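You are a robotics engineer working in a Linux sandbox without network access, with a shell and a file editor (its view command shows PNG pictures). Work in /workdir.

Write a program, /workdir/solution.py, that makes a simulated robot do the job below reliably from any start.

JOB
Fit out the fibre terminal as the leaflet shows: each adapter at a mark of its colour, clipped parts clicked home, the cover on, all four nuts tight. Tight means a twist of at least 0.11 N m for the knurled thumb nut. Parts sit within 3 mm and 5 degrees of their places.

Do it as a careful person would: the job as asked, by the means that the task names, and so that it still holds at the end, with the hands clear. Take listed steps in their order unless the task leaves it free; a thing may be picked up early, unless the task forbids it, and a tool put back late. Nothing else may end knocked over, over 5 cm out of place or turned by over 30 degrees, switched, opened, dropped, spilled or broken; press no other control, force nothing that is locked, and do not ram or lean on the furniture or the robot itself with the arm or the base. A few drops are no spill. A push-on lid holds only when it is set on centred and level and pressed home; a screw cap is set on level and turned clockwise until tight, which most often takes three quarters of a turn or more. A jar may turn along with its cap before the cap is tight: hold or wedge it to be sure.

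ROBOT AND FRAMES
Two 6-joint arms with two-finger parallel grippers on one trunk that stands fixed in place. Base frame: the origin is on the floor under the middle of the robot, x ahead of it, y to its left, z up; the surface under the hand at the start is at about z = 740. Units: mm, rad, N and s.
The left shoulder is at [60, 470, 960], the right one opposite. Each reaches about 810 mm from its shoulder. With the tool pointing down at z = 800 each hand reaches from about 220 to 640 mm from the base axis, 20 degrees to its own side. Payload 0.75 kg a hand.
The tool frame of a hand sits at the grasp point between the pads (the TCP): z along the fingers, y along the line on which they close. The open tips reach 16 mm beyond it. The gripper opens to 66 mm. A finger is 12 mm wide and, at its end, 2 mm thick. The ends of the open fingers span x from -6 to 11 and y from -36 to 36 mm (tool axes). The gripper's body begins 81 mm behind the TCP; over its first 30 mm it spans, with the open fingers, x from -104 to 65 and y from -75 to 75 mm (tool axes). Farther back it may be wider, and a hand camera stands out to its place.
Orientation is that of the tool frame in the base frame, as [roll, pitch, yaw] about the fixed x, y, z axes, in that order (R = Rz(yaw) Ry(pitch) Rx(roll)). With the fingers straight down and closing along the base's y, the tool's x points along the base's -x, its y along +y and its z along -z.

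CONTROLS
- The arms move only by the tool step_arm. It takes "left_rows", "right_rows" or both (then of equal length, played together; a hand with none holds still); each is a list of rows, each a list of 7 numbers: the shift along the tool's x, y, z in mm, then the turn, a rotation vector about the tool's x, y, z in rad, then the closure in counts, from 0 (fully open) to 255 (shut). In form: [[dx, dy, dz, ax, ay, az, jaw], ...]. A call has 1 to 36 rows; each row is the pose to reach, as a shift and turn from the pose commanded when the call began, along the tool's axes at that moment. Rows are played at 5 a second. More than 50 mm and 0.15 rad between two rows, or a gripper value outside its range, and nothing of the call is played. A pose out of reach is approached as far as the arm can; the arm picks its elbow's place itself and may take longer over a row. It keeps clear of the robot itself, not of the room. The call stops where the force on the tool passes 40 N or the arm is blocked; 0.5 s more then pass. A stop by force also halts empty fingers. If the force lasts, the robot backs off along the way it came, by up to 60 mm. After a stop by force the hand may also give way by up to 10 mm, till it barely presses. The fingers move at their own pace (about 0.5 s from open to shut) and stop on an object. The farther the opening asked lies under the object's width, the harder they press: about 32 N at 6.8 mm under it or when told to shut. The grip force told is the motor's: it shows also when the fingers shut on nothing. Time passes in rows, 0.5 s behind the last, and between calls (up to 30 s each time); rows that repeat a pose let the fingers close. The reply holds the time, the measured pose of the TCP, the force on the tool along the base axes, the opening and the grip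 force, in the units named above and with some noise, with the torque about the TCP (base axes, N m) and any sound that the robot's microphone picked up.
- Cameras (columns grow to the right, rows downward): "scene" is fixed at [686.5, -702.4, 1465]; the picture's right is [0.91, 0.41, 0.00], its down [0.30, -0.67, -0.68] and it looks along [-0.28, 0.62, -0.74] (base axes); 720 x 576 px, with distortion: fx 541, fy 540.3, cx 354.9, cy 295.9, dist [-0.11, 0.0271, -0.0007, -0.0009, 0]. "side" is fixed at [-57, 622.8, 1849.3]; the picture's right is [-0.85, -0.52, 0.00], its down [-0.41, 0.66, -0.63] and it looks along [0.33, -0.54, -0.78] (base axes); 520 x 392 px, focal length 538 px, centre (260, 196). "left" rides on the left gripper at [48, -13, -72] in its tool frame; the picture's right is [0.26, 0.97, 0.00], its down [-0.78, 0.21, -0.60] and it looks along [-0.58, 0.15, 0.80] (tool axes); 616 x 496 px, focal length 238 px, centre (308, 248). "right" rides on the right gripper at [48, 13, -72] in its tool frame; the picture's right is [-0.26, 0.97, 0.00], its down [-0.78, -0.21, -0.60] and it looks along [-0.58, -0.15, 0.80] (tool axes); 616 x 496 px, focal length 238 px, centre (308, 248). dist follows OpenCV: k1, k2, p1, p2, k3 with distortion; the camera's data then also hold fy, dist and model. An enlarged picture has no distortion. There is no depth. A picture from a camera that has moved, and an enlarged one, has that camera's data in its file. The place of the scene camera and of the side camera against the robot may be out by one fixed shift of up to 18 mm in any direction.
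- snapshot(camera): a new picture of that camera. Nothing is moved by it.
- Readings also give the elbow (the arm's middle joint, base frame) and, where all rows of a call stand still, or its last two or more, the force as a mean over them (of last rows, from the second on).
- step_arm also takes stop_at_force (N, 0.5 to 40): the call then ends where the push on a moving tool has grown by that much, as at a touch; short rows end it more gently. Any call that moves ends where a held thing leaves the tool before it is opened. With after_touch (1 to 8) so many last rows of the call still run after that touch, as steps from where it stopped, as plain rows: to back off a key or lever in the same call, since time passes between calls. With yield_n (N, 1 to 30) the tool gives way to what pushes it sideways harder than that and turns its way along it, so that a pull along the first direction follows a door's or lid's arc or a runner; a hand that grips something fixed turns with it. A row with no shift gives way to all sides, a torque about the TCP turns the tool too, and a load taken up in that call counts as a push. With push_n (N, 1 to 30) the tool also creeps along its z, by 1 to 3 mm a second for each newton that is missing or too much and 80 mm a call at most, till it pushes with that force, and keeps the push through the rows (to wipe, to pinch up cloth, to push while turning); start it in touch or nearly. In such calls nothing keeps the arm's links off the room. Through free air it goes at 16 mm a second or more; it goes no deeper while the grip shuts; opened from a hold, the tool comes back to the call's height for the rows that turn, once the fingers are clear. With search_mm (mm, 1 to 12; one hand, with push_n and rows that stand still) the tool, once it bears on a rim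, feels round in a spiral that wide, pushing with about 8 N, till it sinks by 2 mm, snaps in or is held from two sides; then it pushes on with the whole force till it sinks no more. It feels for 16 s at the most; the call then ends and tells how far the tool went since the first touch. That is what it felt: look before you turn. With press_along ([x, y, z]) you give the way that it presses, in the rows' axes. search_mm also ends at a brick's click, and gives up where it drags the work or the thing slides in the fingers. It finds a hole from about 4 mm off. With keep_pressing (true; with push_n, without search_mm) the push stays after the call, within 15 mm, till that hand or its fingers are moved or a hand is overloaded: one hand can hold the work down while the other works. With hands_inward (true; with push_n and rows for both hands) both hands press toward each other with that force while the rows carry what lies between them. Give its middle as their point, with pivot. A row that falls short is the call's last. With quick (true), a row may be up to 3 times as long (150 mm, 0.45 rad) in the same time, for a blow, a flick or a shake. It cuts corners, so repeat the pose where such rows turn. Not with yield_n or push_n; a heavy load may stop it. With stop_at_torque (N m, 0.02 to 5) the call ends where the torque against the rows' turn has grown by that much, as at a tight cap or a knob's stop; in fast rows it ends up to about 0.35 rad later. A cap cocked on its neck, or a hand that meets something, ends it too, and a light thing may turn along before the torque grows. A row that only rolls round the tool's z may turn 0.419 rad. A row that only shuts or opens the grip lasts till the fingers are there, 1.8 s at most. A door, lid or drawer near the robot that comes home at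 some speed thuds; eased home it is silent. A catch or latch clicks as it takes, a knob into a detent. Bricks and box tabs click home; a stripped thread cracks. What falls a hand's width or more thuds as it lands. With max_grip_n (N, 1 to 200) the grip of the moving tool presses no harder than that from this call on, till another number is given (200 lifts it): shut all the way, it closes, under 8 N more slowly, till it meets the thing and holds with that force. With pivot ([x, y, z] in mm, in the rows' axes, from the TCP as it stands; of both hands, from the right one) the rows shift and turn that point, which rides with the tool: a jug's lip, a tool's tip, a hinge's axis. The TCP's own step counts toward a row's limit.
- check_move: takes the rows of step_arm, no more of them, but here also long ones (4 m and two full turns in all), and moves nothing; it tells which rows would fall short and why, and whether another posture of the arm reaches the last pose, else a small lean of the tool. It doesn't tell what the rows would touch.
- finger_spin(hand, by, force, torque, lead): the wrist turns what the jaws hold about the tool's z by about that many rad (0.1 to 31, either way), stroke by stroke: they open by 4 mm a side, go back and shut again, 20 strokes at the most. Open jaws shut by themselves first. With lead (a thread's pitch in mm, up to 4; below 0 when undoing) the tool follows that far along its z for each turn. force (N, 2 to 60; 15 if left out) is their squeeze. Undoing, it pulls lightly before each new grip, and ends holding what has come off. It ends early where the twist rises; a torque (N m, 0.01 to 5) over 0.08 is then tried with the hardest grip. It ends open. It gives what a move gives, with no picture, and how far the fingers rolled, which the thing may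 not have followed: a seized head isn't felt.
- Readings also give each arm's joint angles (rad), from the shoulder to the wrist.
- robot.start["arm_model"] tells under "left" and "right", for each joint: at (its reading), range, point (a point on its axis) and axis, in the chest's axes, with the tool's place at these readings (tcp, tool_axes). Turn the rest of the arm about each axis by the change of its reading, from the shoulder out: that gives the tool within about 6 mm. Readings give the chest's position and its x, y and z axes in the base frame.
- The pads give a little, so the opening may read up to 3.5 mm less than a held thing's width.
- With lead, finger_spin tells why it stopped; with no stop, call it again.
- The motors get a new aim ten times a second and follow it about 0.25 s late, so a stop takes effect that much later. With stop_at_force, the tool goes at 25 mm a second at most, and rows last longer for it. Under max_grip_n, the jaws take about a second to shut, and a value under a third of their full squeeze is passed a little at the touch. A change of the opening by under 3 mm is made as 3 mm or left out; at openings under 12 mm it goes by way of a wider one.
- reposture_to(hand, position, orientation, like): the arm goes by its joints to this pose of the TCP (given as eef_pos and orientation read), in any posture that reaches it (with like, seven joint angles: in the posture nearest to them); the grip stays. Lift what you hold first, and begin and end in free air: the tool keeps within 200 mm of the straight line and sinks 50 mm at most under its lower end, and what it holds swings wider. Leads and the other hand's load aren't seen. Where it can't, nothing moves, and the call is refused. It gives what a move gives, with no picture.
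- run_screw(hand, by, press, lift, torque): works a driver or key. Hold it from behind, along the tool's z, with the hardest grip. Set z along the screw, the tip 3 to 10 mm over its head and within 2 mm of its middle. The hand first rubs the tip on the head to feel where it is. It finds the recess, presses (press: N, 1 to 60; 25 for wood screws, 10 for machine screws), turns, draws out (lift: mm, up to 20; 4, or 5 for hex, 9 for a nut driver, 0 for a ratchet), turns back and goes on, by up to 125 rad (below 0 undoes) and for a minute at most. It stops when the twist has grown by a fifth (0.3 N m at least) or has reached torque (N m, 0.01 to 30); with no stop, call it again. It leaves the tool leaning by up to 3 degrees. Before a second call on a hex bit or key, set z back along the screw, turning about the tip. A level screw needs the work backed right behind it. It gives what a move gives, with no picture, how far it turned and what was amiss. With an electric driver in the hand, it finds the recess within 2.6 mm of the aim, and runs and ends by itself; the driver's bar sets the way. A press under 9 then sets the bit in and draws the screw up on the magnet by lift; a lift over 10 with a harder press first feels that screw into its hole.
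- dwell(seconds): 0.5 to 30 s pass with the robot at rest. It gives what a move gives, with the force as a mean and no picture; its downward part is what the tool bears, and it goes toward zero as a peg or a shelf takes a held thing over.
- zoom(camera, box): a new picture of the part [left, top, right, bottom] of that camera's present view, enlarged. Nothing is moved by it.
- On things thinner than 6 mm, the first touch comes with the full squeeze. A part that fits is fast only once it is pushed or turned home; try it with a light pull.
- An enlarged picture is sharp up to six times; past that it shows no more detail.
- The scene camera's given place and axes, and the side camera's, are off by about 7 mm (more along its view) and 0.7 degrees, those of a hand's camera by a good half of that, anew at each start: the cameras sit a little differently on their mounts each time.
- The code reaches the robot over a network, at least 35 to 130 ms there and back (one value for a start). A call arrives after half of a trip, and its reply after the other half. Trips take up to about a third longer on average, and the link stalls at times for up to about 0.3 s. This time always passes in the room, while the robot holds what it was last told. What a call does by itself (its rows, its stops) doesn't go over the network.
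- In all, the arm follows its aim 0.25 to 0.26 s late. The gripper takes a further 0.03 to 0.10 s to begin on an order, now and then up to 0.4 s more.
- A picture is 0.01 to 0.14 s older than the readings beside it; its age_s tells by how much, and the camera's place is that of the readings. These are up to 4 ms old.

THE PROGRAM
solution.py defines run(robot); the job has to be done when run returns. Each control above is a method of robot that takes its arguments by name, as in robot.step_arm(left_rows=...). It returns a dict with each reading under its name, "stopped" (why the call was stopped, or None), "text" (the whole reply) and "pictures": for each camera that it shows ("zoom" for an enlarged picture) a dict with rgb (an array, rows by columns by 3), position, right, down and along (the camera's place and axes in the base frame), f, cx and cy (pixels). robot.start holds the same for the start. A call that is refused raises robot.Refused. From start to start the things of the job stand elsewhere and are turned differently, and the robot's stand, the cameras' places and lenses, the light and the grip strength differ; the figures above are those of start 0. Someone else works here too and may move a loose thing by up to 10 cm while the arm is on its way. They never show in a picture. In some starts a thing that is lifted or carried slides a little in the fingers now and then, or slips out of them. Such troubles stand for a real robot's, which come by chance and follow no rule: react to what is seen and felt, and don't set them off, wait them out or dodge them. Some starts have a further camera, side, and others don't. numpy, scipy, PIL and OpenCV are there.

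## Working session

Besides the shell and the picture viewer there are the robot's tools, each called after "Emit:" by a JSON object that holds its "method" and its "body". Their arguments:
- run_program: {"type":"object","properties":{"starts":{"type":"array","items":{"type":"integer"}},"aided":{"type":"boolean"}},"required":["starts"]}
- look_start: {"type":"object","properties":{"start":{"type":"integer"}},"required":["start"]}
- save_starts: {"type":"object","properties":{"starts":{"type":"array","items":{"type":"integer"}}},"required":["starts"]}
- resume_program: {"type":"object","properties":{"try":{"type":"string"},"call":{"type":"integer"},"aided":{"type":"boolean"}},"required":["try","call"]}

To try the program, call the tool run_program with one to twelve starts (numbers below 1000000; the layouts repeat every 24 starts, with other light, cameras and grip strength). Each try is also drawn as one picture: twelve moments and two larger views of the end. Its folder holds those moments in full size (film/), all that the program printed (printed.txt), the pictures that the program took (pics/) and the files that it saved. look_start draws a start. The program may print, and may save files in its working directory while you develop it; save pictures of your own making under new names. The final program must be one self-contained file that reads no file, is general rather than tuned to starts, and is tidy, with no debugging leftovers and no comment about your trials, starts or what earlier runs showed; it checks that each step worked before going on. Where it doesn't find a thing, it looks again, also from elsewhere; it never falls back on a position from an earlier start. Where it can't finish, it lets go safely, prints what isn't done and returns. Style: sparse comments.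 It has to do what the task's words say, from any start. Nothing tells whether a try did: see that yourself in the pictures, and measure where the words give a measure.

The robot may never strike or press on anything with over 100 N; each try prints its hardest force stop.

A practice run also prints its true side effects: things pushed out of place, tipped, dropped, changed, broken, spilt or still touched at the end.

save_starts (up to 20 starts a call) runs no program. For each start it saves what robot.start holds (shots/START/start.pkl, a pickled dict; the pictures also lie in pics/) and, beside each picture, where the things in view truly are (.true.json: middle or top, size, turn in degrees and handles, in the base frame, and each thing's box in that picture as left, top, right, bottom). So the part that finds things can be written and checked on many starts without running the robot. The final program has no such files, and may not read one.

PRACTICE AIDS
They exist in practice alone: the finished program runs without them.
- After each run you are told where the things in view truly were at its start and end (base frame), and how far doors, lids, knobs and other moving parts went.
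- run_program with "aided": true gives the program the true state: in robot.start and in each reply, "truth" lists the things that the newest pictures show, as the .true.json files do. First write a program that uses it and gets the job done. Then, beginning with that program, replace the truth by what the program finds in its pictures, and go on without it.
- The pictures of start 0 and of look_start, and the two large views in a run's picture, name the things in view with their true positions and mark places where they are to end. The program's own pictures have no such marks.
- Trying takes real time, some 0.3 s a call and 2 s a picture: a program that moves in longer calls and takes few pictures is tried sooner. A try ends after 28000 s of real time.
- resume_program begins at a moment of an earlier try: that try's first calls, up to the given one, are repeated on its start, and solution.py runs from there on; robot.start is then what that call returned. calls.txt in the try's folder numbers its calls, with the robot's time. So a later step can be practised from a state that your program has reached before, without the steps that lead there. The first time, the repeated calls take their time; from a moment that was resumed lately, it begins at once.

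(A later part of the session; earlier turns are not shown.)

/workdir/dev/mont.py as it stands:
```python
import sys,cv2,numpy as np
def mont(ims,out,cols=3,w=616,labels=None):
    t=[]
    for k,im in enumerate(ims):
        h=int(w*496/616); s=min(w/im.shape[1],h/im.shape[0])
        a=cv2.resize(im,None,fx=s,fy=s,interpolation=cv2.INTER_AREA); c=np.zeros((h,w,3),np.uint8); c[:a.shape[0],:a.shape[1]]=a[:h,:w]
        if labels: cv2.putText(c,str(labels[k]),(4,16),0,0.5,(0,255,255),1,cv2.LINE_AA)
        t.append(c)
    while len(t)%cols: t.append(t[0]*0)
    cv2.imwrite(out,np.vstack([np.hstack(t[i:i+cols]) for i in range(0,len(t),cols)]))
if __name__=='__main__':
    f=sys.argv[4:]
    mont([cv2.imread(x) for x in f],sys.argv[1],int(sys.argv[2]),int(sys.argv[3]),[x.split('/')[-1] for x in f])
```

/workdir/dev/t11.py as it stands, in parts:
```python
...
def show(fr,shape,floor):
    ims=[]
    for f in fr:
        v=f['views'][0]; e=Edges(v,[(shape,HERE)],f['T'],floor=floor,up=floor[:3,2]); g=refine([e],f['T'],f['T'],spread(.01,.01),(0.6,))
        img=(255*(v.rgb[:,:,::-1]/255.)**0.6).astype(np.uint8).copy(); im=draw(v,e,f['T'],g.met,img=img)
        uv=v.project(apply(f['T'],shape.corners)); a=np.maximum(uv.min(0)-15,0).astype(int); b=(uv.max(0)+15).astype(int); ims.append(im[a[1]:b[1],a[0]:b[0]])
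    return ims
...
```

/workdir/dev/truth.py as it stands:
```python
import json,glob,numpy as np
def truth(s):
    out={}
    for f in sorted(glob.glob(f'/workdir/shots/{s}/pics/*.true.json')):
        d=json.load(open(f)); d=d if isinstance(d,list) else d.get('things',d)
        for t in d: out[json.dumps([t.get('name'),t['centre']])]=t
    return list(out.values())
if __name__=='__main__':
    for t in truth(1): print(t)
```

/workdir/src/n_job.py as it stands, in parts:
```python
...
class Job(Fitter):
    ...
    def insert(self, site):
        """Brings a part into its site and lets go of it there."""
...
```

```bash
cd /workdir && cat > dev/show.sh <<'E'
#!/bin/bash
# show.sh run [from] [to] : condensed log
grep -v '^$' /workdir/runs/$1*/printed.txt -h | sed -n "/^=== site ${2:-0} /,/^=== site ${3:-99} /p" | grep -v -e '  dry' -e '  down' | cut -c1-${4:-150}
E
chmod +x dev/show.sh; dev/show.sh 030_start1 0 3 | head -90
```

```text
=== site 0 spool call 133 t 330.60 real 325.31
pick spool right miss [0.69 0.12 1.65] z 0.83 change [-0.22 -1.26  0.  ]
  opening 38.00 38.80
  shell 0.88 634 [-0.3   0.38 -0.04  0.   -0.09  0.07]
  held 0.86 0.83 [-0.14  0.44  0.11 -0.16  0.17  0.  ] [-0.17  0.68 -0.11  0.31  0.33 -0.02]
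  tap [ 0.34  1.28 11.86] entry 14.30 [-5.7 -1.5  8. ] []
  tap2 [ 0.37  0.92 11.15]
   F 4 [0.4  0.54 4.34] [1.2 1.5 3.9] []
   F 4 [0.36 0.39 0.94] [1.5 1.2 9.2] []
   F 4 [0.36 0.43 0.81] [-9.  -4.3 11.2] []
   F 8 [0.37 0.56 0.6 ] [-7.  -4.2 16.6] []
  [154 step_arm] ['heard: snap']
   F 12 [ 0.28  0.23 -0.61] [-6.3 -2.4 18.2] ['heard: snap']
=== site 1 spool call 156 t 371.80 real 357.79
carry spool 1 0.00 [332. -28.]
pick spool left miss [-0.15  0.47 -0.89] z 0.34 change [-0.01 -0.58  0.  ]
  opening 37.70 38.80
pick spool right miss [2.73 1.23 2.84] z 0.85 change [ 1.45 -0.34  0.  ]
  opening 36.90 38.80
  shell 0.85 734 [-0.04 -0.2   0.12 -0.01  0.1  -0.17]
  held 0.87 0.79 [-0.95  2.27  0.05  0.    0.62 -0.01] [-1.07  2.77 -0.38  0.95  1.17  0.02]
  tap [ 0.65  1.4  12.7 ] entry 14.30 [-1.5 -1.3  7. ] []
  tap2 [ 0.69  1.31 12.43]
  shell 0.85 731 [-0.05 -0.03  0.24  0.11  0.01  0.05]
  held 0.87 0.80 [-0.06  0.05 -0.05  0.06  0.29 -0.  ] [-0.1   0.14 -0.13  0.24  0.47 -0.05]
  tap [ 0.38 -0.84  7.21] entry 14.30 [-8.4 -4.   3.1] []
   F 4 [ 0.32 -0.85  0.76] [-2.5 -1.2  5.6] []
   F 4 [ 0.43 -0.2   0.55] [-9.6 -5.9 12.9] []
   F 8 [ 0.45 -0.13  0.39] [-6.  -4.2 17.9] []
   F 12 [ 0.53 -0.12  0.22] [-1.9 -1.6 20.4] []
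  [202 step_arm] ['heard: snap']
   F 16 [ 0.41 -0.28 -0.7 ] [-0.7 -0.9 22.6] ['heard: snap']
=== site 2 splitter call 204 t 460.60 real 435.79
  [205 step_arm] ['heard: thud']
Trying again: the splitter is not where it should be
  at call 206
  [207 step_arm] ['heard: thud']
found splitter 0.64 [217.29 133.66 746.  ] [-0.  1.  0.]
carry splitter 1 30.00 [344. -88.]
Trying again: the splitter is not where it should be
  at call 262
found splitter 0.72 [327.21 222.25 746.  ] [-0.  1. -0.]
carry splitter 1 30.00 [332. -64.]
pick splitter left miss [-0.42 -1.29  0.73] z 0.87 change [ 0.21  0.   -0.45]
  opening 54.90 56.00
pick splitter right miss [-0.27 -1.51  1.18] z 1.06 change [ 0.5  -1.57  0.  ]
  opening 10.90 12.00
  shell 0.21 675 [23.26 34.84  0.65  0.01 -0.11 -2.77]
Trying again: the shell is not where it should be
  at call 293
first [0.07]
first [0.07]
first [0.07]
first [0.07]
first [0.08]
first [0.08]
first [0.11]
Trying again: the shell is nowhere to be seen
  at call 312
pick splitter right miss [ 1.44 -1.82  0.03] z 0.89 change [-0.76 -0.73  0.  ]
  opening 10.90 12.00
  shell 0.18 740 [28.85 33.08 -0.16  0.14  0.07 -0.42]
Trying again: the shell is not where it should be
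  at call 322
first [0.06]
first [0.08]
first [0.07]
first [0.06]
first [0.08]
first [0.07]
first [0.23]
Trying again: the shell is nowhere to be seen
  at call 341
pick splitter right miss [ 1.   -0.41 -0.22] z 0.99 change [ 0.26 -0.53  0.  ]
  opening 10.90 12.00
  shell 0.20 646 [24.39 36.51  0.82 -0.06 -0.12 -5.48]
Trying again: the shell is not where it should be
  at call 351
first [0.06]
first [0.06]
first [0.08]
first [0.05]
first [0.08]
first [0.08]
first [0.36]
Trying again: the shell is nowhere to be seen
  at call 370
pick splitter right miss [0.24 0.07 1.15] z 1.01 change [-0.06  0.31  0.  ]
  opening 10.90 12.00
  shell 0.19 695 [25.08 35.15  1.06  0.09 -0.08 -3.91]
```

View /workdir/runs/030_start1/film.png

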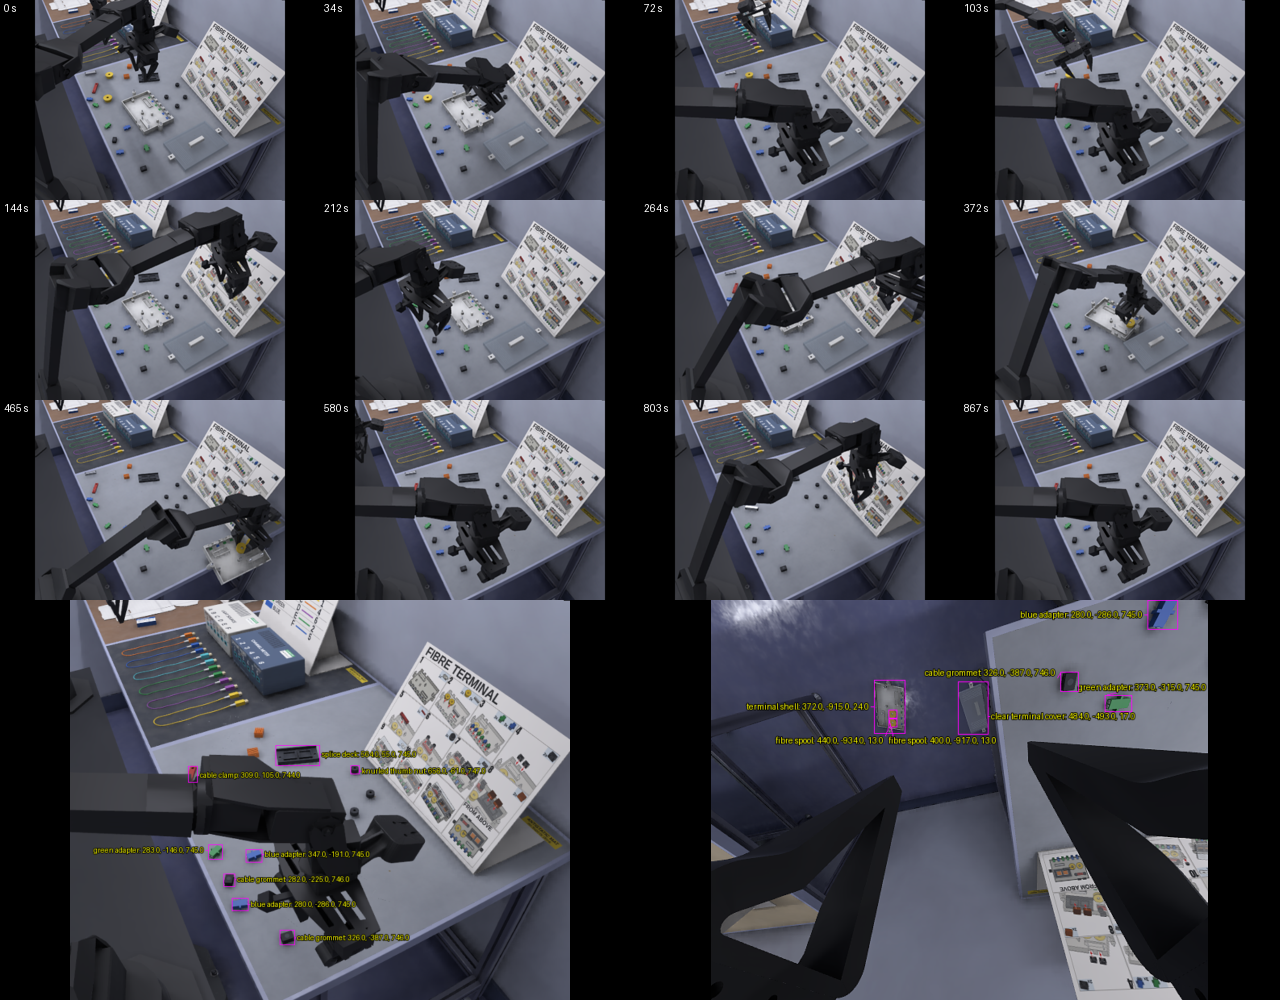

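```bash
cd /workdir/runs/030_start1 && ls film; sed -n 195,208p calls.txt; python3 - <<'E'
import cv2,glob
f=sorted(glob.glob('film/*'))
a=cv2.imread([x for x in f if '465' in x or '08' in x.split('/')[1][:3]][0]); print(a.shape)
c=a[270:560,380:680]; 
d=sorted(glob.glob('dbg/*.jpg'))
import sys; sys.path.insert(0,'/workdir/dev')
from mont import mont
mont([cv2.resize(c,(616,496),interpolation=cv2.INTER_CUBIC)]+[cv2.imread(x) for x in d[6:11]],'/tmp/m.jpg',3,616,['']*6)
E
```

```text
00_0s.png
01_34s.png
02_72s.png
03_103s.png
04_144s.png
05_212s.png
06_264s.png
07_372s.png
08_465s.png
09_580s.png
10_803s.png
11_867s.png
195 449.6 s step_arm
196 451.6 s step_arm
197 453.1 s step_arm
198 454.1 s step_arm
199 455.1 s step_arm
200 456.0 s step_arm
201 456.9 s step_arm
202 457.9 s step_arm
203 459.1 s step_arm
204 460.6 s step_arm
205 465.1 s step_arm
206 465.1 s zoom
207 468.2 s step_arm
208 468.3 s zoom
(400, 640, 3)
```

View /tmp/m.jpg

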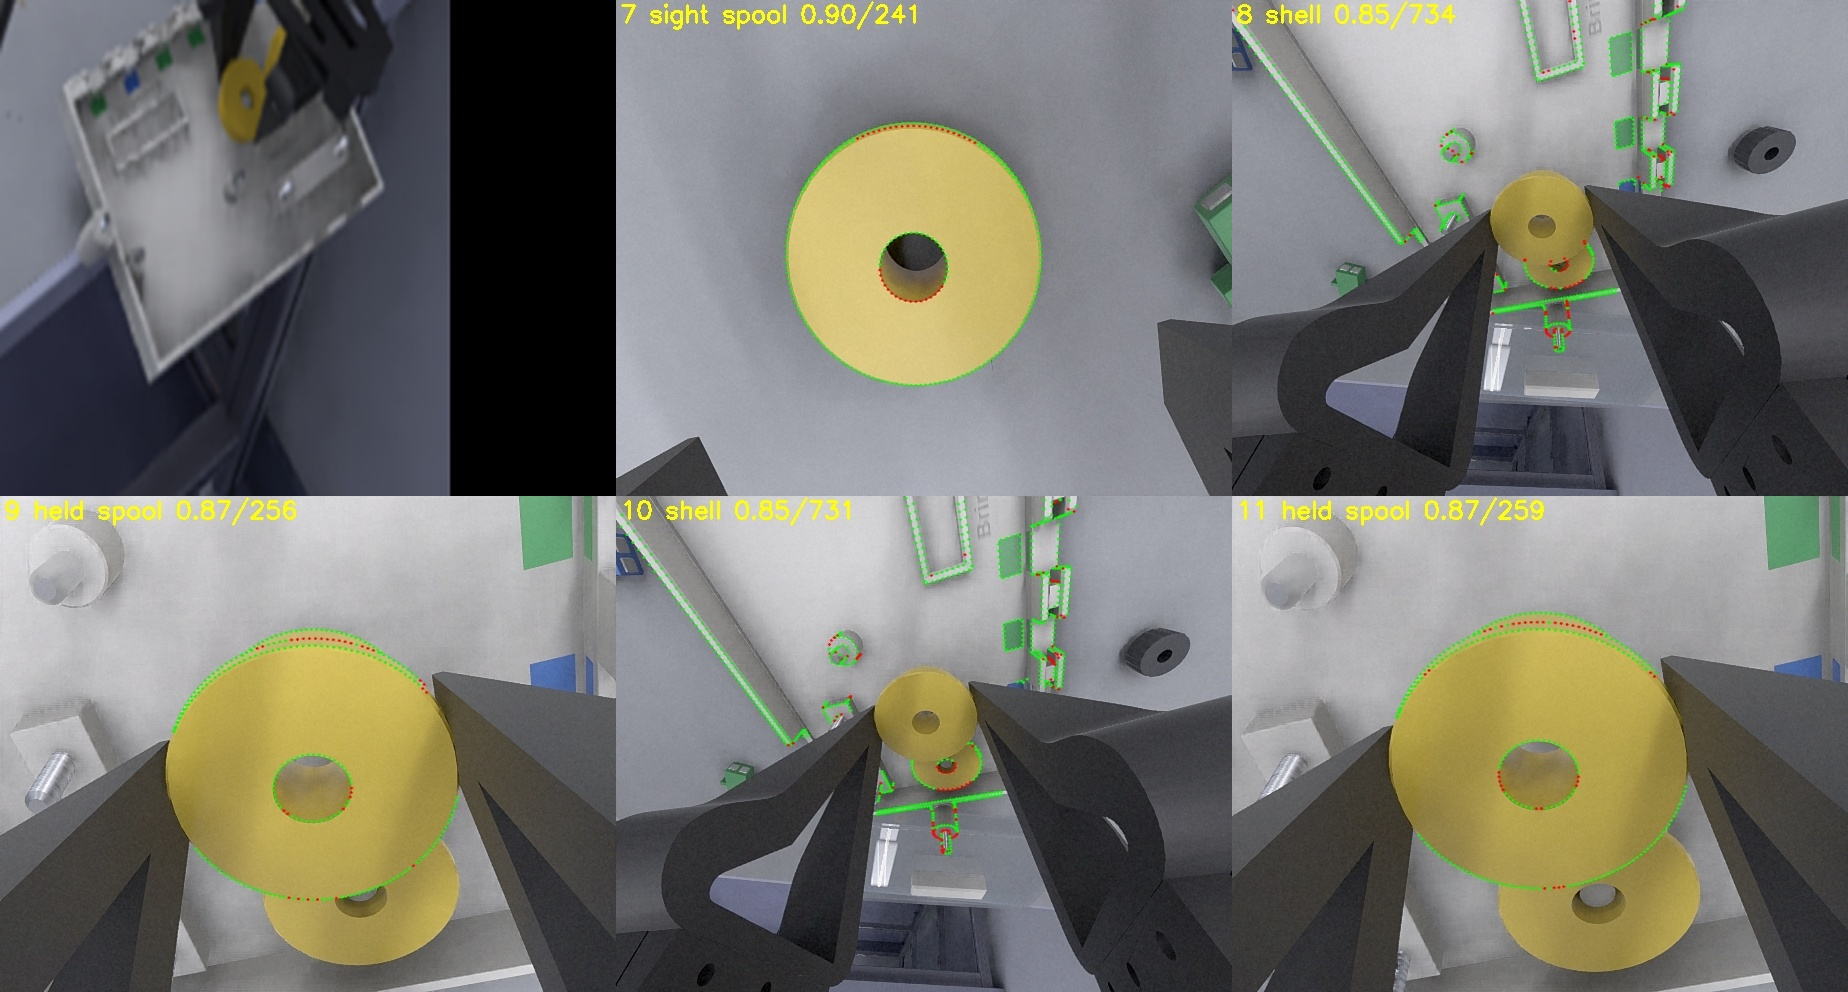

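```bash
cd /workdir; ls; wc -l src/*; cat dev/show.sh; cat dev/lib.py; cat dev/x8.py; cat dev/x5.py
```

```text
bak
dev
pics
runs
shots
solution.py
src
start0
    72 src/a_geom.py
   113 src/b_shape.py
    63 src/c_models.py
   194 src/d_fit.py
    64 src/e_chain.py
   186 src/f_arm.py
   153 src/g_eye.py
   120 src/h_bench.py
   258 src/i_plan.py
   184 src/j_hands.py
    98 src/k_spot.py
   187 src/l_survey.py
   194 src/m_seat.py
   186 src/n_job.py
  2072 total
#!/bin/bash
# show.sh run [from] [to] : condensed log
grep -v '^$' /workdir/runs/$1*/printed.txt -h | sed -n "/^=== site ${2:-0} /,/^=== site ${3:-99} /p" | grep -v -e '  dry' -e '  down' | cut -c1-${4:-150}
import glob,sys,pickle,json
for _f in sorted(glob.glob('/workdir/src/*.py')):
    exec(compile(open(_f).read(),_f,'exec'),globals())
np.set_printoptions(suppress=True,linewidth=200,precision=2)
from mont import mont
def campose(p):
    u,_,v=np.linalg.svd(np.c_[p['right'],p['down'],p['along']])
    return pose(p['position'],u@v)
def draw(view,edges,T,met=None,scale=1,img=None):
    if img is None: img=cv2.resize(view.rgb[:,:,::-1],None,fx=scale,fy=scale,interpolation=cv2.INTER_CUBIC).copy()
    uv=view.project(apply(T,edges.P))
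    for k,p in enumerate(uv):
        c=(0,255,255) if met is None else ((0,255,0) if met[k]>0.25 else (0,0,255))
        cv2.circle(img,tuple(((p+0.5)*scale*16-8).astype(int)),12,c,-1,cv2.LINE_AA,4)
    return img
import os
_n=[0]
def SAY(*a): print(*[('%.2f'%x if isinstance(x,(float,np.floating)) else x) for x in a],flush=True)
def LOG(view,fit,tag):
    _n[0]+=1
    try:
        img=(255*(view.rgb[:,:,::-1]/255.)**0.7).astype(np.uint8).copy()
        if hasattr(fit,'edges'): draw(view,fit.edges[0],fit.T,fit.met,img=img)
        cv2.putText(img,'%d %s %.2f/%d'%(_n[0],tag,fit.support,fit.count),(4,22),0,0.8,(0,255,255),2)
        os.makedirs('dbg',exist_ok=True); cv2.imwrite('dbg/%03d.jpg'%_n[0],img)
    except Exception as e: print('LOG',e)
def DEV(f,*a):
    try: f(*a)
    except Trouble as e: SAY('  dev trouble',e)
def MARK_STEP(b,site): pass
_LOG=LOG
def LOG(view,fit,tag):
    if not fit: return
    _LOG(view,fit,tag)
    try:
        d=dict(tag=tag,n=_n[0],f=view.f,c=view.c,tool=view.tool,camera=view.camera,opening=view.opening,world=view.camera@fit.T if not hasattr(fit,'world') else fit.world,support=fit.support,png=cv2.imencode('.jpg',view.rgb,[1,96])[1],blind=np.packbits(view.blind))
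        pickle.dump(d,open('dbg/%03d.pkl'%_n[0],'wb'))
    except Exception as e: print('LOG',e)
from x5 import *
import lib
from truth import truth
def mark(b,site):
    k=b.sites.index(site); save(b,'s%02d.pkl'%k); SAY('=== site',k,site.kind.name,'call',b.robot.n,'t',b.robot.t,'real',time.time()-T0)
lib.MARK_STEP=mark
T0=time.time()
def full(robot):
    try: lib.run(Proxy(robot))
    except Exception: traceback.print_exc(file=sys.stdout)
    SAY('END real',time.time()-T0); print('\n'*1500)
def resume(robot,name,ks=None,prep=None):
    try:
        b=load(name,Job,robot)
        if prep: prep(b)
        for k,site in enumerate(b.sites):
            if not site.done and (ks is None or k in ks): mark(b,site); b.persist(b.install,site)
        b.finish()
    except Exception: traceback.print_exc(file=sys.stdout)
    SAY('END real',time.time()-T0); print('\n'*1500)
from lib import *
import traceback,copy,time
Arm.heard=lambda a:[l for l in a.text.split('\n') if not l.startswith(('left','right','time','chest','stops so'))]
class Proxy:
    def __init__(s,r,n=0): s._r=r; s.n=n; s.start=r.start; s.Refused=r.Refused; s.t=0
    def __getattr__(s,k):
        f=getattr(s._r,k)
        def g(**a):
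            s.n+=1; r=f(**a); s.t=r.get('time_s',s.t)
            if r.get('stopped') or k in('finger_spin',) or 'heard' in r['text']:
                SAY('  [%d %s]'%(s.n,k),[l for l in r['text'].split('\n') if not l.startswith(('left','right','time','chest','stops so'))])
            return r
        return g
def save(b,name):
    r=b.robot; b.robot=None
    for a in b.arms: a.robot=None; a.sightings=[]
    b.calls=r.n
    kinds={id(k):k.name for k in LOOSE+(shell_kind,)}
    class P(pickle.Pickler):
        def persistent_id(s,o): return kinds.get(id(o))
    g,u=b.ground,b.usable
    import gzip
    with gzip.open(name,'wb',compresslevel=1) as f: P(f).dump(b.__dict__)
    b.robot=r
    for a in b.arms: a.robot=r
def load(name,cls,robot=None):
    import gzip
    kinds={k.name:k for k in LOOSE+(shell_kind,)}
    class U(pickle.Unpickler):
        def persistent_load(s,i): return kinds[i]
    b=cls.__new__(cls); b.__dict__.update(U(gzip.open(name,'rb')).load())
    if robot is not None:
        b.robot=Proxy(robot,b.calls)
        for a in b.arms: a.robot=b.robot; a.snaps=0; a.take(robot.start)
    return b
def pic(v): return dict(rgb=v.rgb,f=v.f,cx=v.c[0]+.5,cy=v.c[1]+.5,motors=v.motors,opening=v.opening)
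```

```bash
cd /workdir; cat src/m_seat.py src/n_job.py
```

```text
# ---------------------------------------------------------------- seating parts

STILL_HELD = spread((1, 0.7, 0.3), (0.5, 0.7, 1.0)), (((0.7, 0.5, 0.2), 0.5, 0.001, 0.6),)
SLID = spread((4, 0.7, 4), (0.7, 9, 1.2)), (((2.5, 0.5, 2.5), (0.5, 6, 0.7), 0.001, 1.5), (0.6, (0.3, 2, 0.4), 0.003, 0.6))


class Seater(Surveyor):
    """Brings held parts into their sites."""

    def veiled(self):
        """How much of the shell's usual support is left under the cover."""
        covers = [self.held] + self.seated()
        return 0.78 if any(part and part.kind is cover for part in covers) else 1.0

    def sight_shell(self, arm):
        """Fits the shell from where the hand is, as that arm sees it."""
        view = snapshot(arm)
        things = [(SHELL, HERE)] + [(site.kind.shape, site.at) for site in self.sites if site.done]
        others = [] if self.held is None else [(self.held.kind.shape, inv(self.W) @ view.tool @ self.grasp)]
        edges = lambda T: Edges(view, things, T, others, floor=HERE)
        start, fits = inv(view.camera) @ self.W, []
        for stages in ([(1.5, 0.6, 0.005, 1.2)], [((9, 9, 1), (0.2, 0.2, 4), 0.003, 2.2), (2, 0.8, 0.005, 1.2)]):
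            T = hunt(edges, start, SHELL.centre, stages, 500 if len(stages) == 1 else 3000)
            fits.append(refine([edges(T)], T, start, spread((20, 20, 2), (0.5, 0.5, 8)), (2, 1, 0.6)))
            if fits[-1].support > 0.74 * self.veiled():
                break
        fit = max(fits, key=lambda fit: fit.support)
        LOG(view, fit, "shell")
        SAY("  shell %.2f" % fit.support, fit.count, gap(self.W, view.camera @ fit.T) * [1, 1, 1, 57, 57, 57])
        if fit.support < 0.62 * self.veiled():
            raise Lost(self.shell)
        self.shell.T = view.camera @ fit.T

    def sight_held(self, arm):
        """Fits the part in the fingers, first where it was and then as if it had slid between the pads."""
        kind = self.held.kind
        view = close_up(arm, apply(arm.tool @ self.grasp, kind.shape.centre), kind.radius + 6)
        T = view.tool @ self.grasp
        near, far = (fit_thing(view, kind.shape, T, self.around(T[:3, 3]), info, stages, axes=view.tool[:3, :3])
                     for info, stages in (STILL_HELD, SLID))
        fit = far if far.support > near.support + 0.07 else near
        LOG(view, fit, "held " + kind.name)
        SAY("  held %.2f %.2f" % (near.support, far.support), gap(T, near.world) * [1, 1, 1, 57, 57, 57], gap(T, far.world) * [1, 1, 1, 57, 57, 57])
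        self.grasp = inv(view.tool) @ fit.world
        if fit.support < 0.6 or (fit.world[2, 2] < np.cos(rad(12)) and view.tool[2, 2] < -0.99):
            raise Trouble("the " + kind.name + " has shifted in the fingers")

    def home_tool(self, arm, site):
        """The tool pose at which the held part sits in its site, with the camera over the shell if that is easy."""
        options = site_tools(site, self.W)
        inward = options[:, :3, 0] @ (self.W[:3, 3] - apply(self.W, site.at[:3, 3]))
        best = options[(strain(arm, options) - inward / 400).argmin()]
        R = (inv(self.W @ site.at) @ best @ self.grasp)[:3, :3]
        yaw = heading(R[:, 0]) if site.kind.round else round(heading(R[:, 0]) / PI) * PI
        return self.W @ site.at @ turned(Z, yaw) @ inv(self.grasp)

    def shows_seated(self, arm, site):
        self.sight_shell(arm)
        T = self.W @ site.at
        view = close_up(arm, apply(T, site.kind.shape.centre), site.kind.radius + 6)
        others = [(shape, at) for shape, at in self.around(T[:3, 3]) if norm(at - T) > 0.1]
        fit = fit_thing(view, site.kind.shape, T, others, spread((0.7, 0.7, 1), 0.7), ((0.5, 0.5, 0.003, 0.7),))
        LOG(view, fit, "seat " + site.kind.name)
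        SAY("  seat %.2f" % fit.support, gap(T, fit.world) * [1, 1, 1, 57, 57, 57])
        return fit.support > 0.65 and norm(gap(T, fit.world)[:3]) < 3

    def push(self, arm, aim, force, aside=np.zeros(3)):
        """The command that bears down with that force from a little under the tool's present height."""
        sunk = shifted(aim, aside + Z * (arm.tool[2, 3] - 2.5 - aim[2, 3]))
        way = np.clip((arm.chain.ik(shifted(aim, 2 * aside - Z * 6)) - arm.chain.ik(aim)) / 0.002, -1, 1)
        return arm.command(arm.chain.ik(sunk), way) + arm.lead(-Z * force)

    def press(self, arm, home, aim, most):
        """Pushes down ever harder, rocking where the part sticks, until it snaps; returns whether it did."""
        snaps, height = arm.snaps, lambda: arm.tool[2, 3] - home[2, 3]
        for force in np.arange(4, most + 1, 4):
            for _ in range(5):
                before = height()
                arm.play([self.push(arm, aim, force)] * 2)
                SAY("   F", force, gap(home, arm.tool)[:3] * [1, 1, -1], arm.force, arm.heard())
                if arm.snaps > snaps:
                    return True
                if height() > before - 0.8:
                    break
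            if force in (4, 12) and height() > (2.0 if force == 4 else 0.5):
                ways = [0 * X] + [3.5 * sign * self.W[:3, k] for k in (0, 1) for sign in (1, -1)]
                arm.play([self.push(arm, aim, force, way) for way in ways[::-1] for _ in range(3)])
                SAY("   rock", gap(home, arm.tool)[:3] * [1, 1, -1], arm.force, arm.heard())
        return arm.snaps > snaps

    def enter(self, arm, site):
        """Lowers the held part until it is in its guides; returns the tool's home pose and the aim for it."""
        kind = site.kind
        bite = 1.0 if kind is nut else 1.5 if kind is splitter else 2.5
        self.travel(arm, shifted(self.home_tool(arm, site), Z * (site.entry + 10)))
        for attempt in range(8):
            self.check_hold(arm)
            self.sight_shell(arm)
            self.sight_held(arm)
            home = self.home_tool(arm, site)
            guided = apply(self.grasp, kind.guided)
            aim = arm.settle_over(shifted(home, Z * (site.entry + 3)), guided, 0.6, 5)
            aim = shifted(aim, -Z * (site.entry + 3))
            arm.glide([arm.chain.ik(shifted(aim, Z * (site.entry + h))) for h in (1, -1, -bite - 0.5, -bite - 2)], rest=False)
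            SAY("  tap", gap(home, arm.tool)[:3] * [1, 1, -1], "entry", site.entry, arm.force, arm.heard())
            if arm.tool[2, 3] - home[2, 3] > site.entry - bite:
                arm.play([self.push(arm, aim, 2)] * 2)
                SAY("  tap2", gap(home, arm.tool)[:3] * [1, 1, -1])
            miss = norm((apply(arm.tool, guided) - apply(home, guided))[:, :2], axis=1).max()
            if arm.tool[2, 3] - home[2, 3] < site.entry - bite or miss < 0.7:
                return home, aim
            arm.slide(shifted(home, Z * (site.entry + 10)), 6)
        raise Trouble("the " + kind.name + " does not go in")


# ---------------------------------------------------------------- nuts

PITCH, THREAD, STROKE, TWIST = 0.8, 4.8, 2.8, 0.15
NUT_GRIP = np.array([0.8, 0, TIP + 7.5])  # the nut's foot in the tool's frame
NUT_JAW = 27.0


class Fitter(Seater):
    def round_nut(self, arm, at, roll):
        """Joint angles that put the upright fingers round a nut, with the wrist rolled so."""
        R = leaning(0)
        for _ in range(3):
            q = arm.chain.ik(pose(at - R @ NUT_GRIP, R))
            R = R @ rot(Z * wrap(roll - q[5]))
        return q

    def sight_nut(self, arm, at):
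        view = close_up(arm, at + Z * 7, 18)
        stages = (((2, 2, 0.5), 0.1, 0.001, 1.2), ((0.6, 0.6, 0.3), 0.1, 0.001, 0.6))
        fit = view and fit_thing(view, NUT, pose(at), [(SHELL, self.W)], spread((4, 4, 0.5), 0.5), stages)
        LOG(view, fit, "nut")
        if not fit or fit.support < 0.65:
            raise Trouble("the nut is not on its stud")
        SAY("  nut %.2f" % fit.support, fit.world[:3, 3] - at, "in tool", apply(inv(view.tool), fit.world[:3, 3]))
        return np.r_[fit.world[:2, 3], at[2]]

    def regrip(self, arm, at):
        """Rolls the open fingers back and shuts them on the nut that stands about there."""
        arm.glide([self.round_nut(arm, at, arm.q[5])])
        arm.play([np.r_[arm.aim[:5], -STROKE - arm.offset[5]]])
        at = self.sight_nut(arm, at)
        for _ in range(3):
            if (np.abs(apply(inv(arm.tool), at) - NUT_GRIP) < (1.0, 1.5, 1.5)).all():
                break
            arm.glide([self.round_nut(arm, at, -STROKE)])
        arm.stay(3, jaw=0)
        if abs(arm.opening - 17) > 2.5:
            arm.stay(2, jaw=NUT_JAW)
            raise Trouble("the fingers missed the nut")
        return at

    def stroke(self, arm, at, by, step, force, lean):
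        """Turns the gripped nut and lets go; returns how far it turned, whether it held, and the nut's drift."""
        start, grip = arm.q, apply(inv(arm.tool), at) * [1, 0, 1]
        aim = arm.command(arm.chain.ik(shifted(arm.tool, lean))) + arm.lead(-Z * force)
        rolls = np.linspace(0, by, int(by / step) + 2)
        stopped = not arm.play([aim + np.eye(6)[5] * a for a in rolls], stop_at_torque=TWIST)
        tight = stopped and "torque" in arm.stop and arm.opening > 14
        drift = (apply(arm.tool, grip) - apply(arm.chain.fk(start), grip)) * [1, 1, 0]
        turn = arm.q[5] - start[5]
        SAY("stroke %.2f" % turn, tight, drift, "F", arm.force, "T", arm.torque, arm.opening, arm.heard())
        arm.play([arm.command(arm.q)] * 3, jaw=NUT_JAW)
        return turn, tight, drift

    def tighten(self, arm, site):
        """Screws down the nut that sits on its stud, until the twist holds twice running."""
        at, lean, held = apply(self.W, site.at[:3, 3]), np.zeros(3), 0
        seat, full = at[2], THREAD / PITCH * 2 * PI
        if norm(apply(arm.tool, NUT_GRIP) - at) > 12:
            self.travel(arm, arm.chain.fk(self.round_nut(arm, at + Z * 22, 0)), jaw=NUT_JAW)
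            self.sight_shell(arm)
            at = apply(self.W, site.at[:3, 3])
        while held < 2 and site.turn < full + 9:
            at[2] = seat + max(THREAD * (1 - site.turn / full), 0)
            at, free = self.regrip(arm, at), full - 1.2 - site.turn
            if free > 0.5:
                turn, tight, drift = self.stroke(arm, at, min(free, 2 * STROKE), 0.25, 0, lean)
                lean = lean - 0.6 * drift
            else:
                turn, tight, drift = self.stroke(arm, at, 1.4, 0.05, 8, lean)
                DEV(self.sight_shell, arm)
            at, held, site.turn = at + drift, (held + 1) * tight, site.turn + turn
            self.shell.T = shifted(self.W, (at - apply(self.W, site.at[:3, 3])) * [1, 1, 0])
            SAY("   turn", site.turn, "lean", lean)
        arm.slide(shifted(arm.tool, Z * 30), 10)
        if held < 2 or not self.shows_seated(arm, site):
            raise Trouble("the nut does not come tight")


# ---------------------------------------------------------------- the job

class Job(Fitter):
    def planner(self, part):
        return Planner(self.arms, lambda T: self.relief(part, [] if T is None else [Part(part.kind, T)]), part.kind)

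    def shell_grip(self, goal):
        """An arm and grip with which the shell can be taken here and let go at the goal."""
        options = []
        for arm in self.arms:
            grips = carrying_grips(shell_kind, self.W).feasible(arm, self.relief())
            if len(grips):
                ends = goal @ inv(self.W) @ grips.tools
                cost = grips.cost + strain(arm, ends) + 9 * (np.abs(arm.chain.ik(ends) - arm.chain.ik(grips.tools))[:, 5] > 2.5)
                cost[Relief(self.ground, self.usable, []).clearance(ends, grips.opening) < 3] = np.inf
                options.append((cost.min(), arm, grips[cost.argmin()]))
        cost, arm, grip = min(options, key=lambda option: option[0], default=(np.inf, None, None))
        return (arm, grip) if cost < 6 else None

    def clearing(self, part, goal):
        """The best move that takes a part out of the shell's way."""
        def in_the_way(spots):
            return swept_distance(spots, self.W, goal[None, :2, 3], yaws)[0] < 16 + part.kind.radius

        yaws = np.array([heading(self.W[:, 0]) + wrap(heading(goal[:, 0]) - heading(self.W[:, 0]))])
        around, without = self.relief(), self.relief(part, [Part(shell_kind, goal)])
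        moves = [move for arm in self.arms
                 for move in carries(arm, part.kind, part.T, around, without, near_shoulders(self.arms, in_the_way))]
        return min(moves, key=lambda move: move.cost, default=None)

    def place_shell(self):
        """Draws the shell to where every site is within reach, after clearing its way."""
        sites = [site for site in self.sites if not site.done]
        for goal, blockers in shell_places(self.arms, self.W, sites, self.loose, self.usable)[:60]:
            if not all(fitters(self.arms, site, goal) for site in sites):
                continue
            if np.allclose(goal[:2], self.W[:2], atol=0.5):
                return
            found = self.shell_grip(goal)
            if found and all(self.clearing(part, goal) for part in blockers):
                break
        else:
            raise Trouble("there is no place for the shell within reach")
        SAY("shell goal", goal[:2, 3], np.degrees(heading(goal[:, 0])), [part.kind.name for part in blockers])
        for part in blockers:
            move = self.clearing(part, goal)
            if move is None:
                raise Trouble("the shell's way cannot be cleared")
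            self.carry(part, move)
        arm, grip = found
        self.pick(arm, self.shell, grip)
        start, turn = self.W, wrap(heading(goal[:, 0]) - heading(self.W[:, 0]))
        count = int(max(norm((goal - start)[:2, 3]) / 9, abs(turn) / 0.06)) + 2
        way = [shifted(start, (goal - start)[:3, 3] * s + Z * 3) @ turned(Z, turn * s) for s in np.linspace(0, 1, count)]
        arm.glide([arm.chain.ik(W @ inv(self.grasp)) for W in way + way[-1:] + [shifted(way[-1], -Z * 3.5)]])
        self.shell.T = levelled(shell_kind, arm.tool @ self.grasp)
        self.let_go(arm, rise=70)
        self.sight_shell(arm)

    def fetch(self, site):
        """Takes a part for the site, after setting it upright and within reach if need be; returns the arm."""
        takers = fitters(self.arms, site, self.W)
        if not any(part.kind is site.kind for part in self.loose):
            self.search(self.W[:3, 3])
        for _ in range(6):
            parts = sorted((part for part in self.loose if part.kind is site.kind),
                           key=lambda part: norm(part.middle - self.W[:3, 3]))
            routes = ((part, self.planner(part).route(part.T, takers, depth)) for depth in range(5) for part in parts)
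            part, route = next((pair for pair in routes if pair[1] is not None), (None, None))
            if part is None:
                raise Trouble("no " + site.kind.name + " can be taken")
            if not route:
                arm, grip = self.planner(part).take(part.T, takers)
                self.pick(arm, part, grip)
                return arm
            SAY("carry", part.kind.name, len(route), np.degrees(route[0].grip.tilt), route[0].T[:2, 3])
            self.carry(part, route[0])
        raise Trouble("the " + site.kind.name + " could not be set upright within reach")

    def insert(self, site):
        """Brings a part into its site and lets go of it there."""
        kind, arm = site.kind, self.fetch(site)
        part, snaps = self.held, arm.snaps
        for attempt in range(3):
            home, aim = self.enter(arm, site)
            if kind is nut:
                site.turn = self.stroke(arm, apply(arm.tool, self.grasp[:3, 3]), STROKE - arm.q[5], 0.25, 2, 0 * Z)[0]
                self.held, site.filled = None, True
                return self.loose.remove(part)
            if arm.snaps == snaps:
                self.press(arm, home, aim, 24 if kind.clicks else 8)
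            self.check_hold(arm)
            if arm.snaps > snaps or (not kind.clicks and arm.tool[2, 3] < home[2, 3] + 3):
                self.let_go(arm)
                self.loose.remove(part)
                site.filled, site.done = True, kind.clicks
                return
            down = arm.tool[2, 3] < home[2, 3] + 0.5
            arm.slide(shifted(home, Z * (site.entry + 10)), 4)
            if kind.alike and kind.clicks and (down or attempt):
                part.T = kind.resting(part.T[:3, :3] @ rot(X * PI), *part.middle[:2])
                raise Trouble("the " + kind.name + " does not click, so it is upside down")
        raise Trouble("the " + kind.name + " does not go home")

    def install(self, site):
        if not fitters(self.arms, site, self.W):
            self.place_shell()
        if not site.filled:
            self.insert(site)
        if site.kind is nut:
            self.tighten(self.hand if self.hand in fitters(self.arms, site, self.W) else fitters(self.arms, site, self.W)[0], site)
        elif not site.done:
            site.done = True
            try:
                site.done = self.shows_seated(self.hand, site)
            except Trouble:
                site.done = False
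                raise
            if not site.done:
                raise Trouble("the " + site.kind.name + " does not sit in its place")
        site.done = True

    def recover(self, trouble):
        """Frees the hand and brings what is known of the bench up to date."""
        arm, lost = self.hand, getattr(trouble, "part", None)
        if self.held is not None and self.dropped(arm):
            lost, self.held, arm.load = self.held, None, 0.0
            lost.T = levelled(lost.kind, arm.tool @ self.grasp)
        elif self.held is self.shell:
            self.shell.T = levelled(shell_kind, arm.tool @ self.grasp)
            self.let_go(arm)
            lost = self.shell
        elif self.held is not None:
            self.set_down(arm, shifted(self.taken_at, Z * 0.7), self.held.T)
        if lost is self.shell:
            _, view, fit = self.find_shell(self.arms, [self.W], 0.72 * self.veiled())
            self.shell.T = view.camera @ fit.T
        elif lost in self.loose:
            self.loose.remove(lost)
            self.mirages.append(lost)
            self.search(lost.middle)

    def persist(self, step, *arguments, tries=10):
        """Runs a step, and after each trouble puts things in order and runs it again."""
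        trouble = None
        for _ in range(tries):
            try:
                if trouble is not None:
                    self.recover(trouble)
                return step(*arguments)
            except (Trouble, self.robot.Refused) as error:
                trouble = error
                print("Trying again:", trouble)
                SAY("  at call", self.robot.n)
        raise Trouble(str(trouble))

    def prepare(self):
        self.sites = leaflet_steps(self.get_bearings())
        self.survey()

    def work(self):
        self.persist(self.prepare, tries=2)
        self.persist(self.place_shell)
        for site in self.sites:
            MARK_STEP(self, site)
            self.persist(self.install, site)

    def finish(self):
        """Puts back whatever is still held and takes both hands away."""
        if self.held is not None:
            self.persist(self.recover, None, tries=2)
        for arm in self.arms:
            self.persist(self.park, arm, tries=2)


def run(robot):
    job = Job(robot)
    for stage in (job.work, job.finish):
        try:
            stage()
        except Trouble as trouble:
            print("Stopped:", trouble)
    left = [site.kind.name for site in job.sites if not site.done]
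    print("Not done: " + (", ".join(left) or "any step") if left or not job.sites else "The terminal is fitted out.")
```

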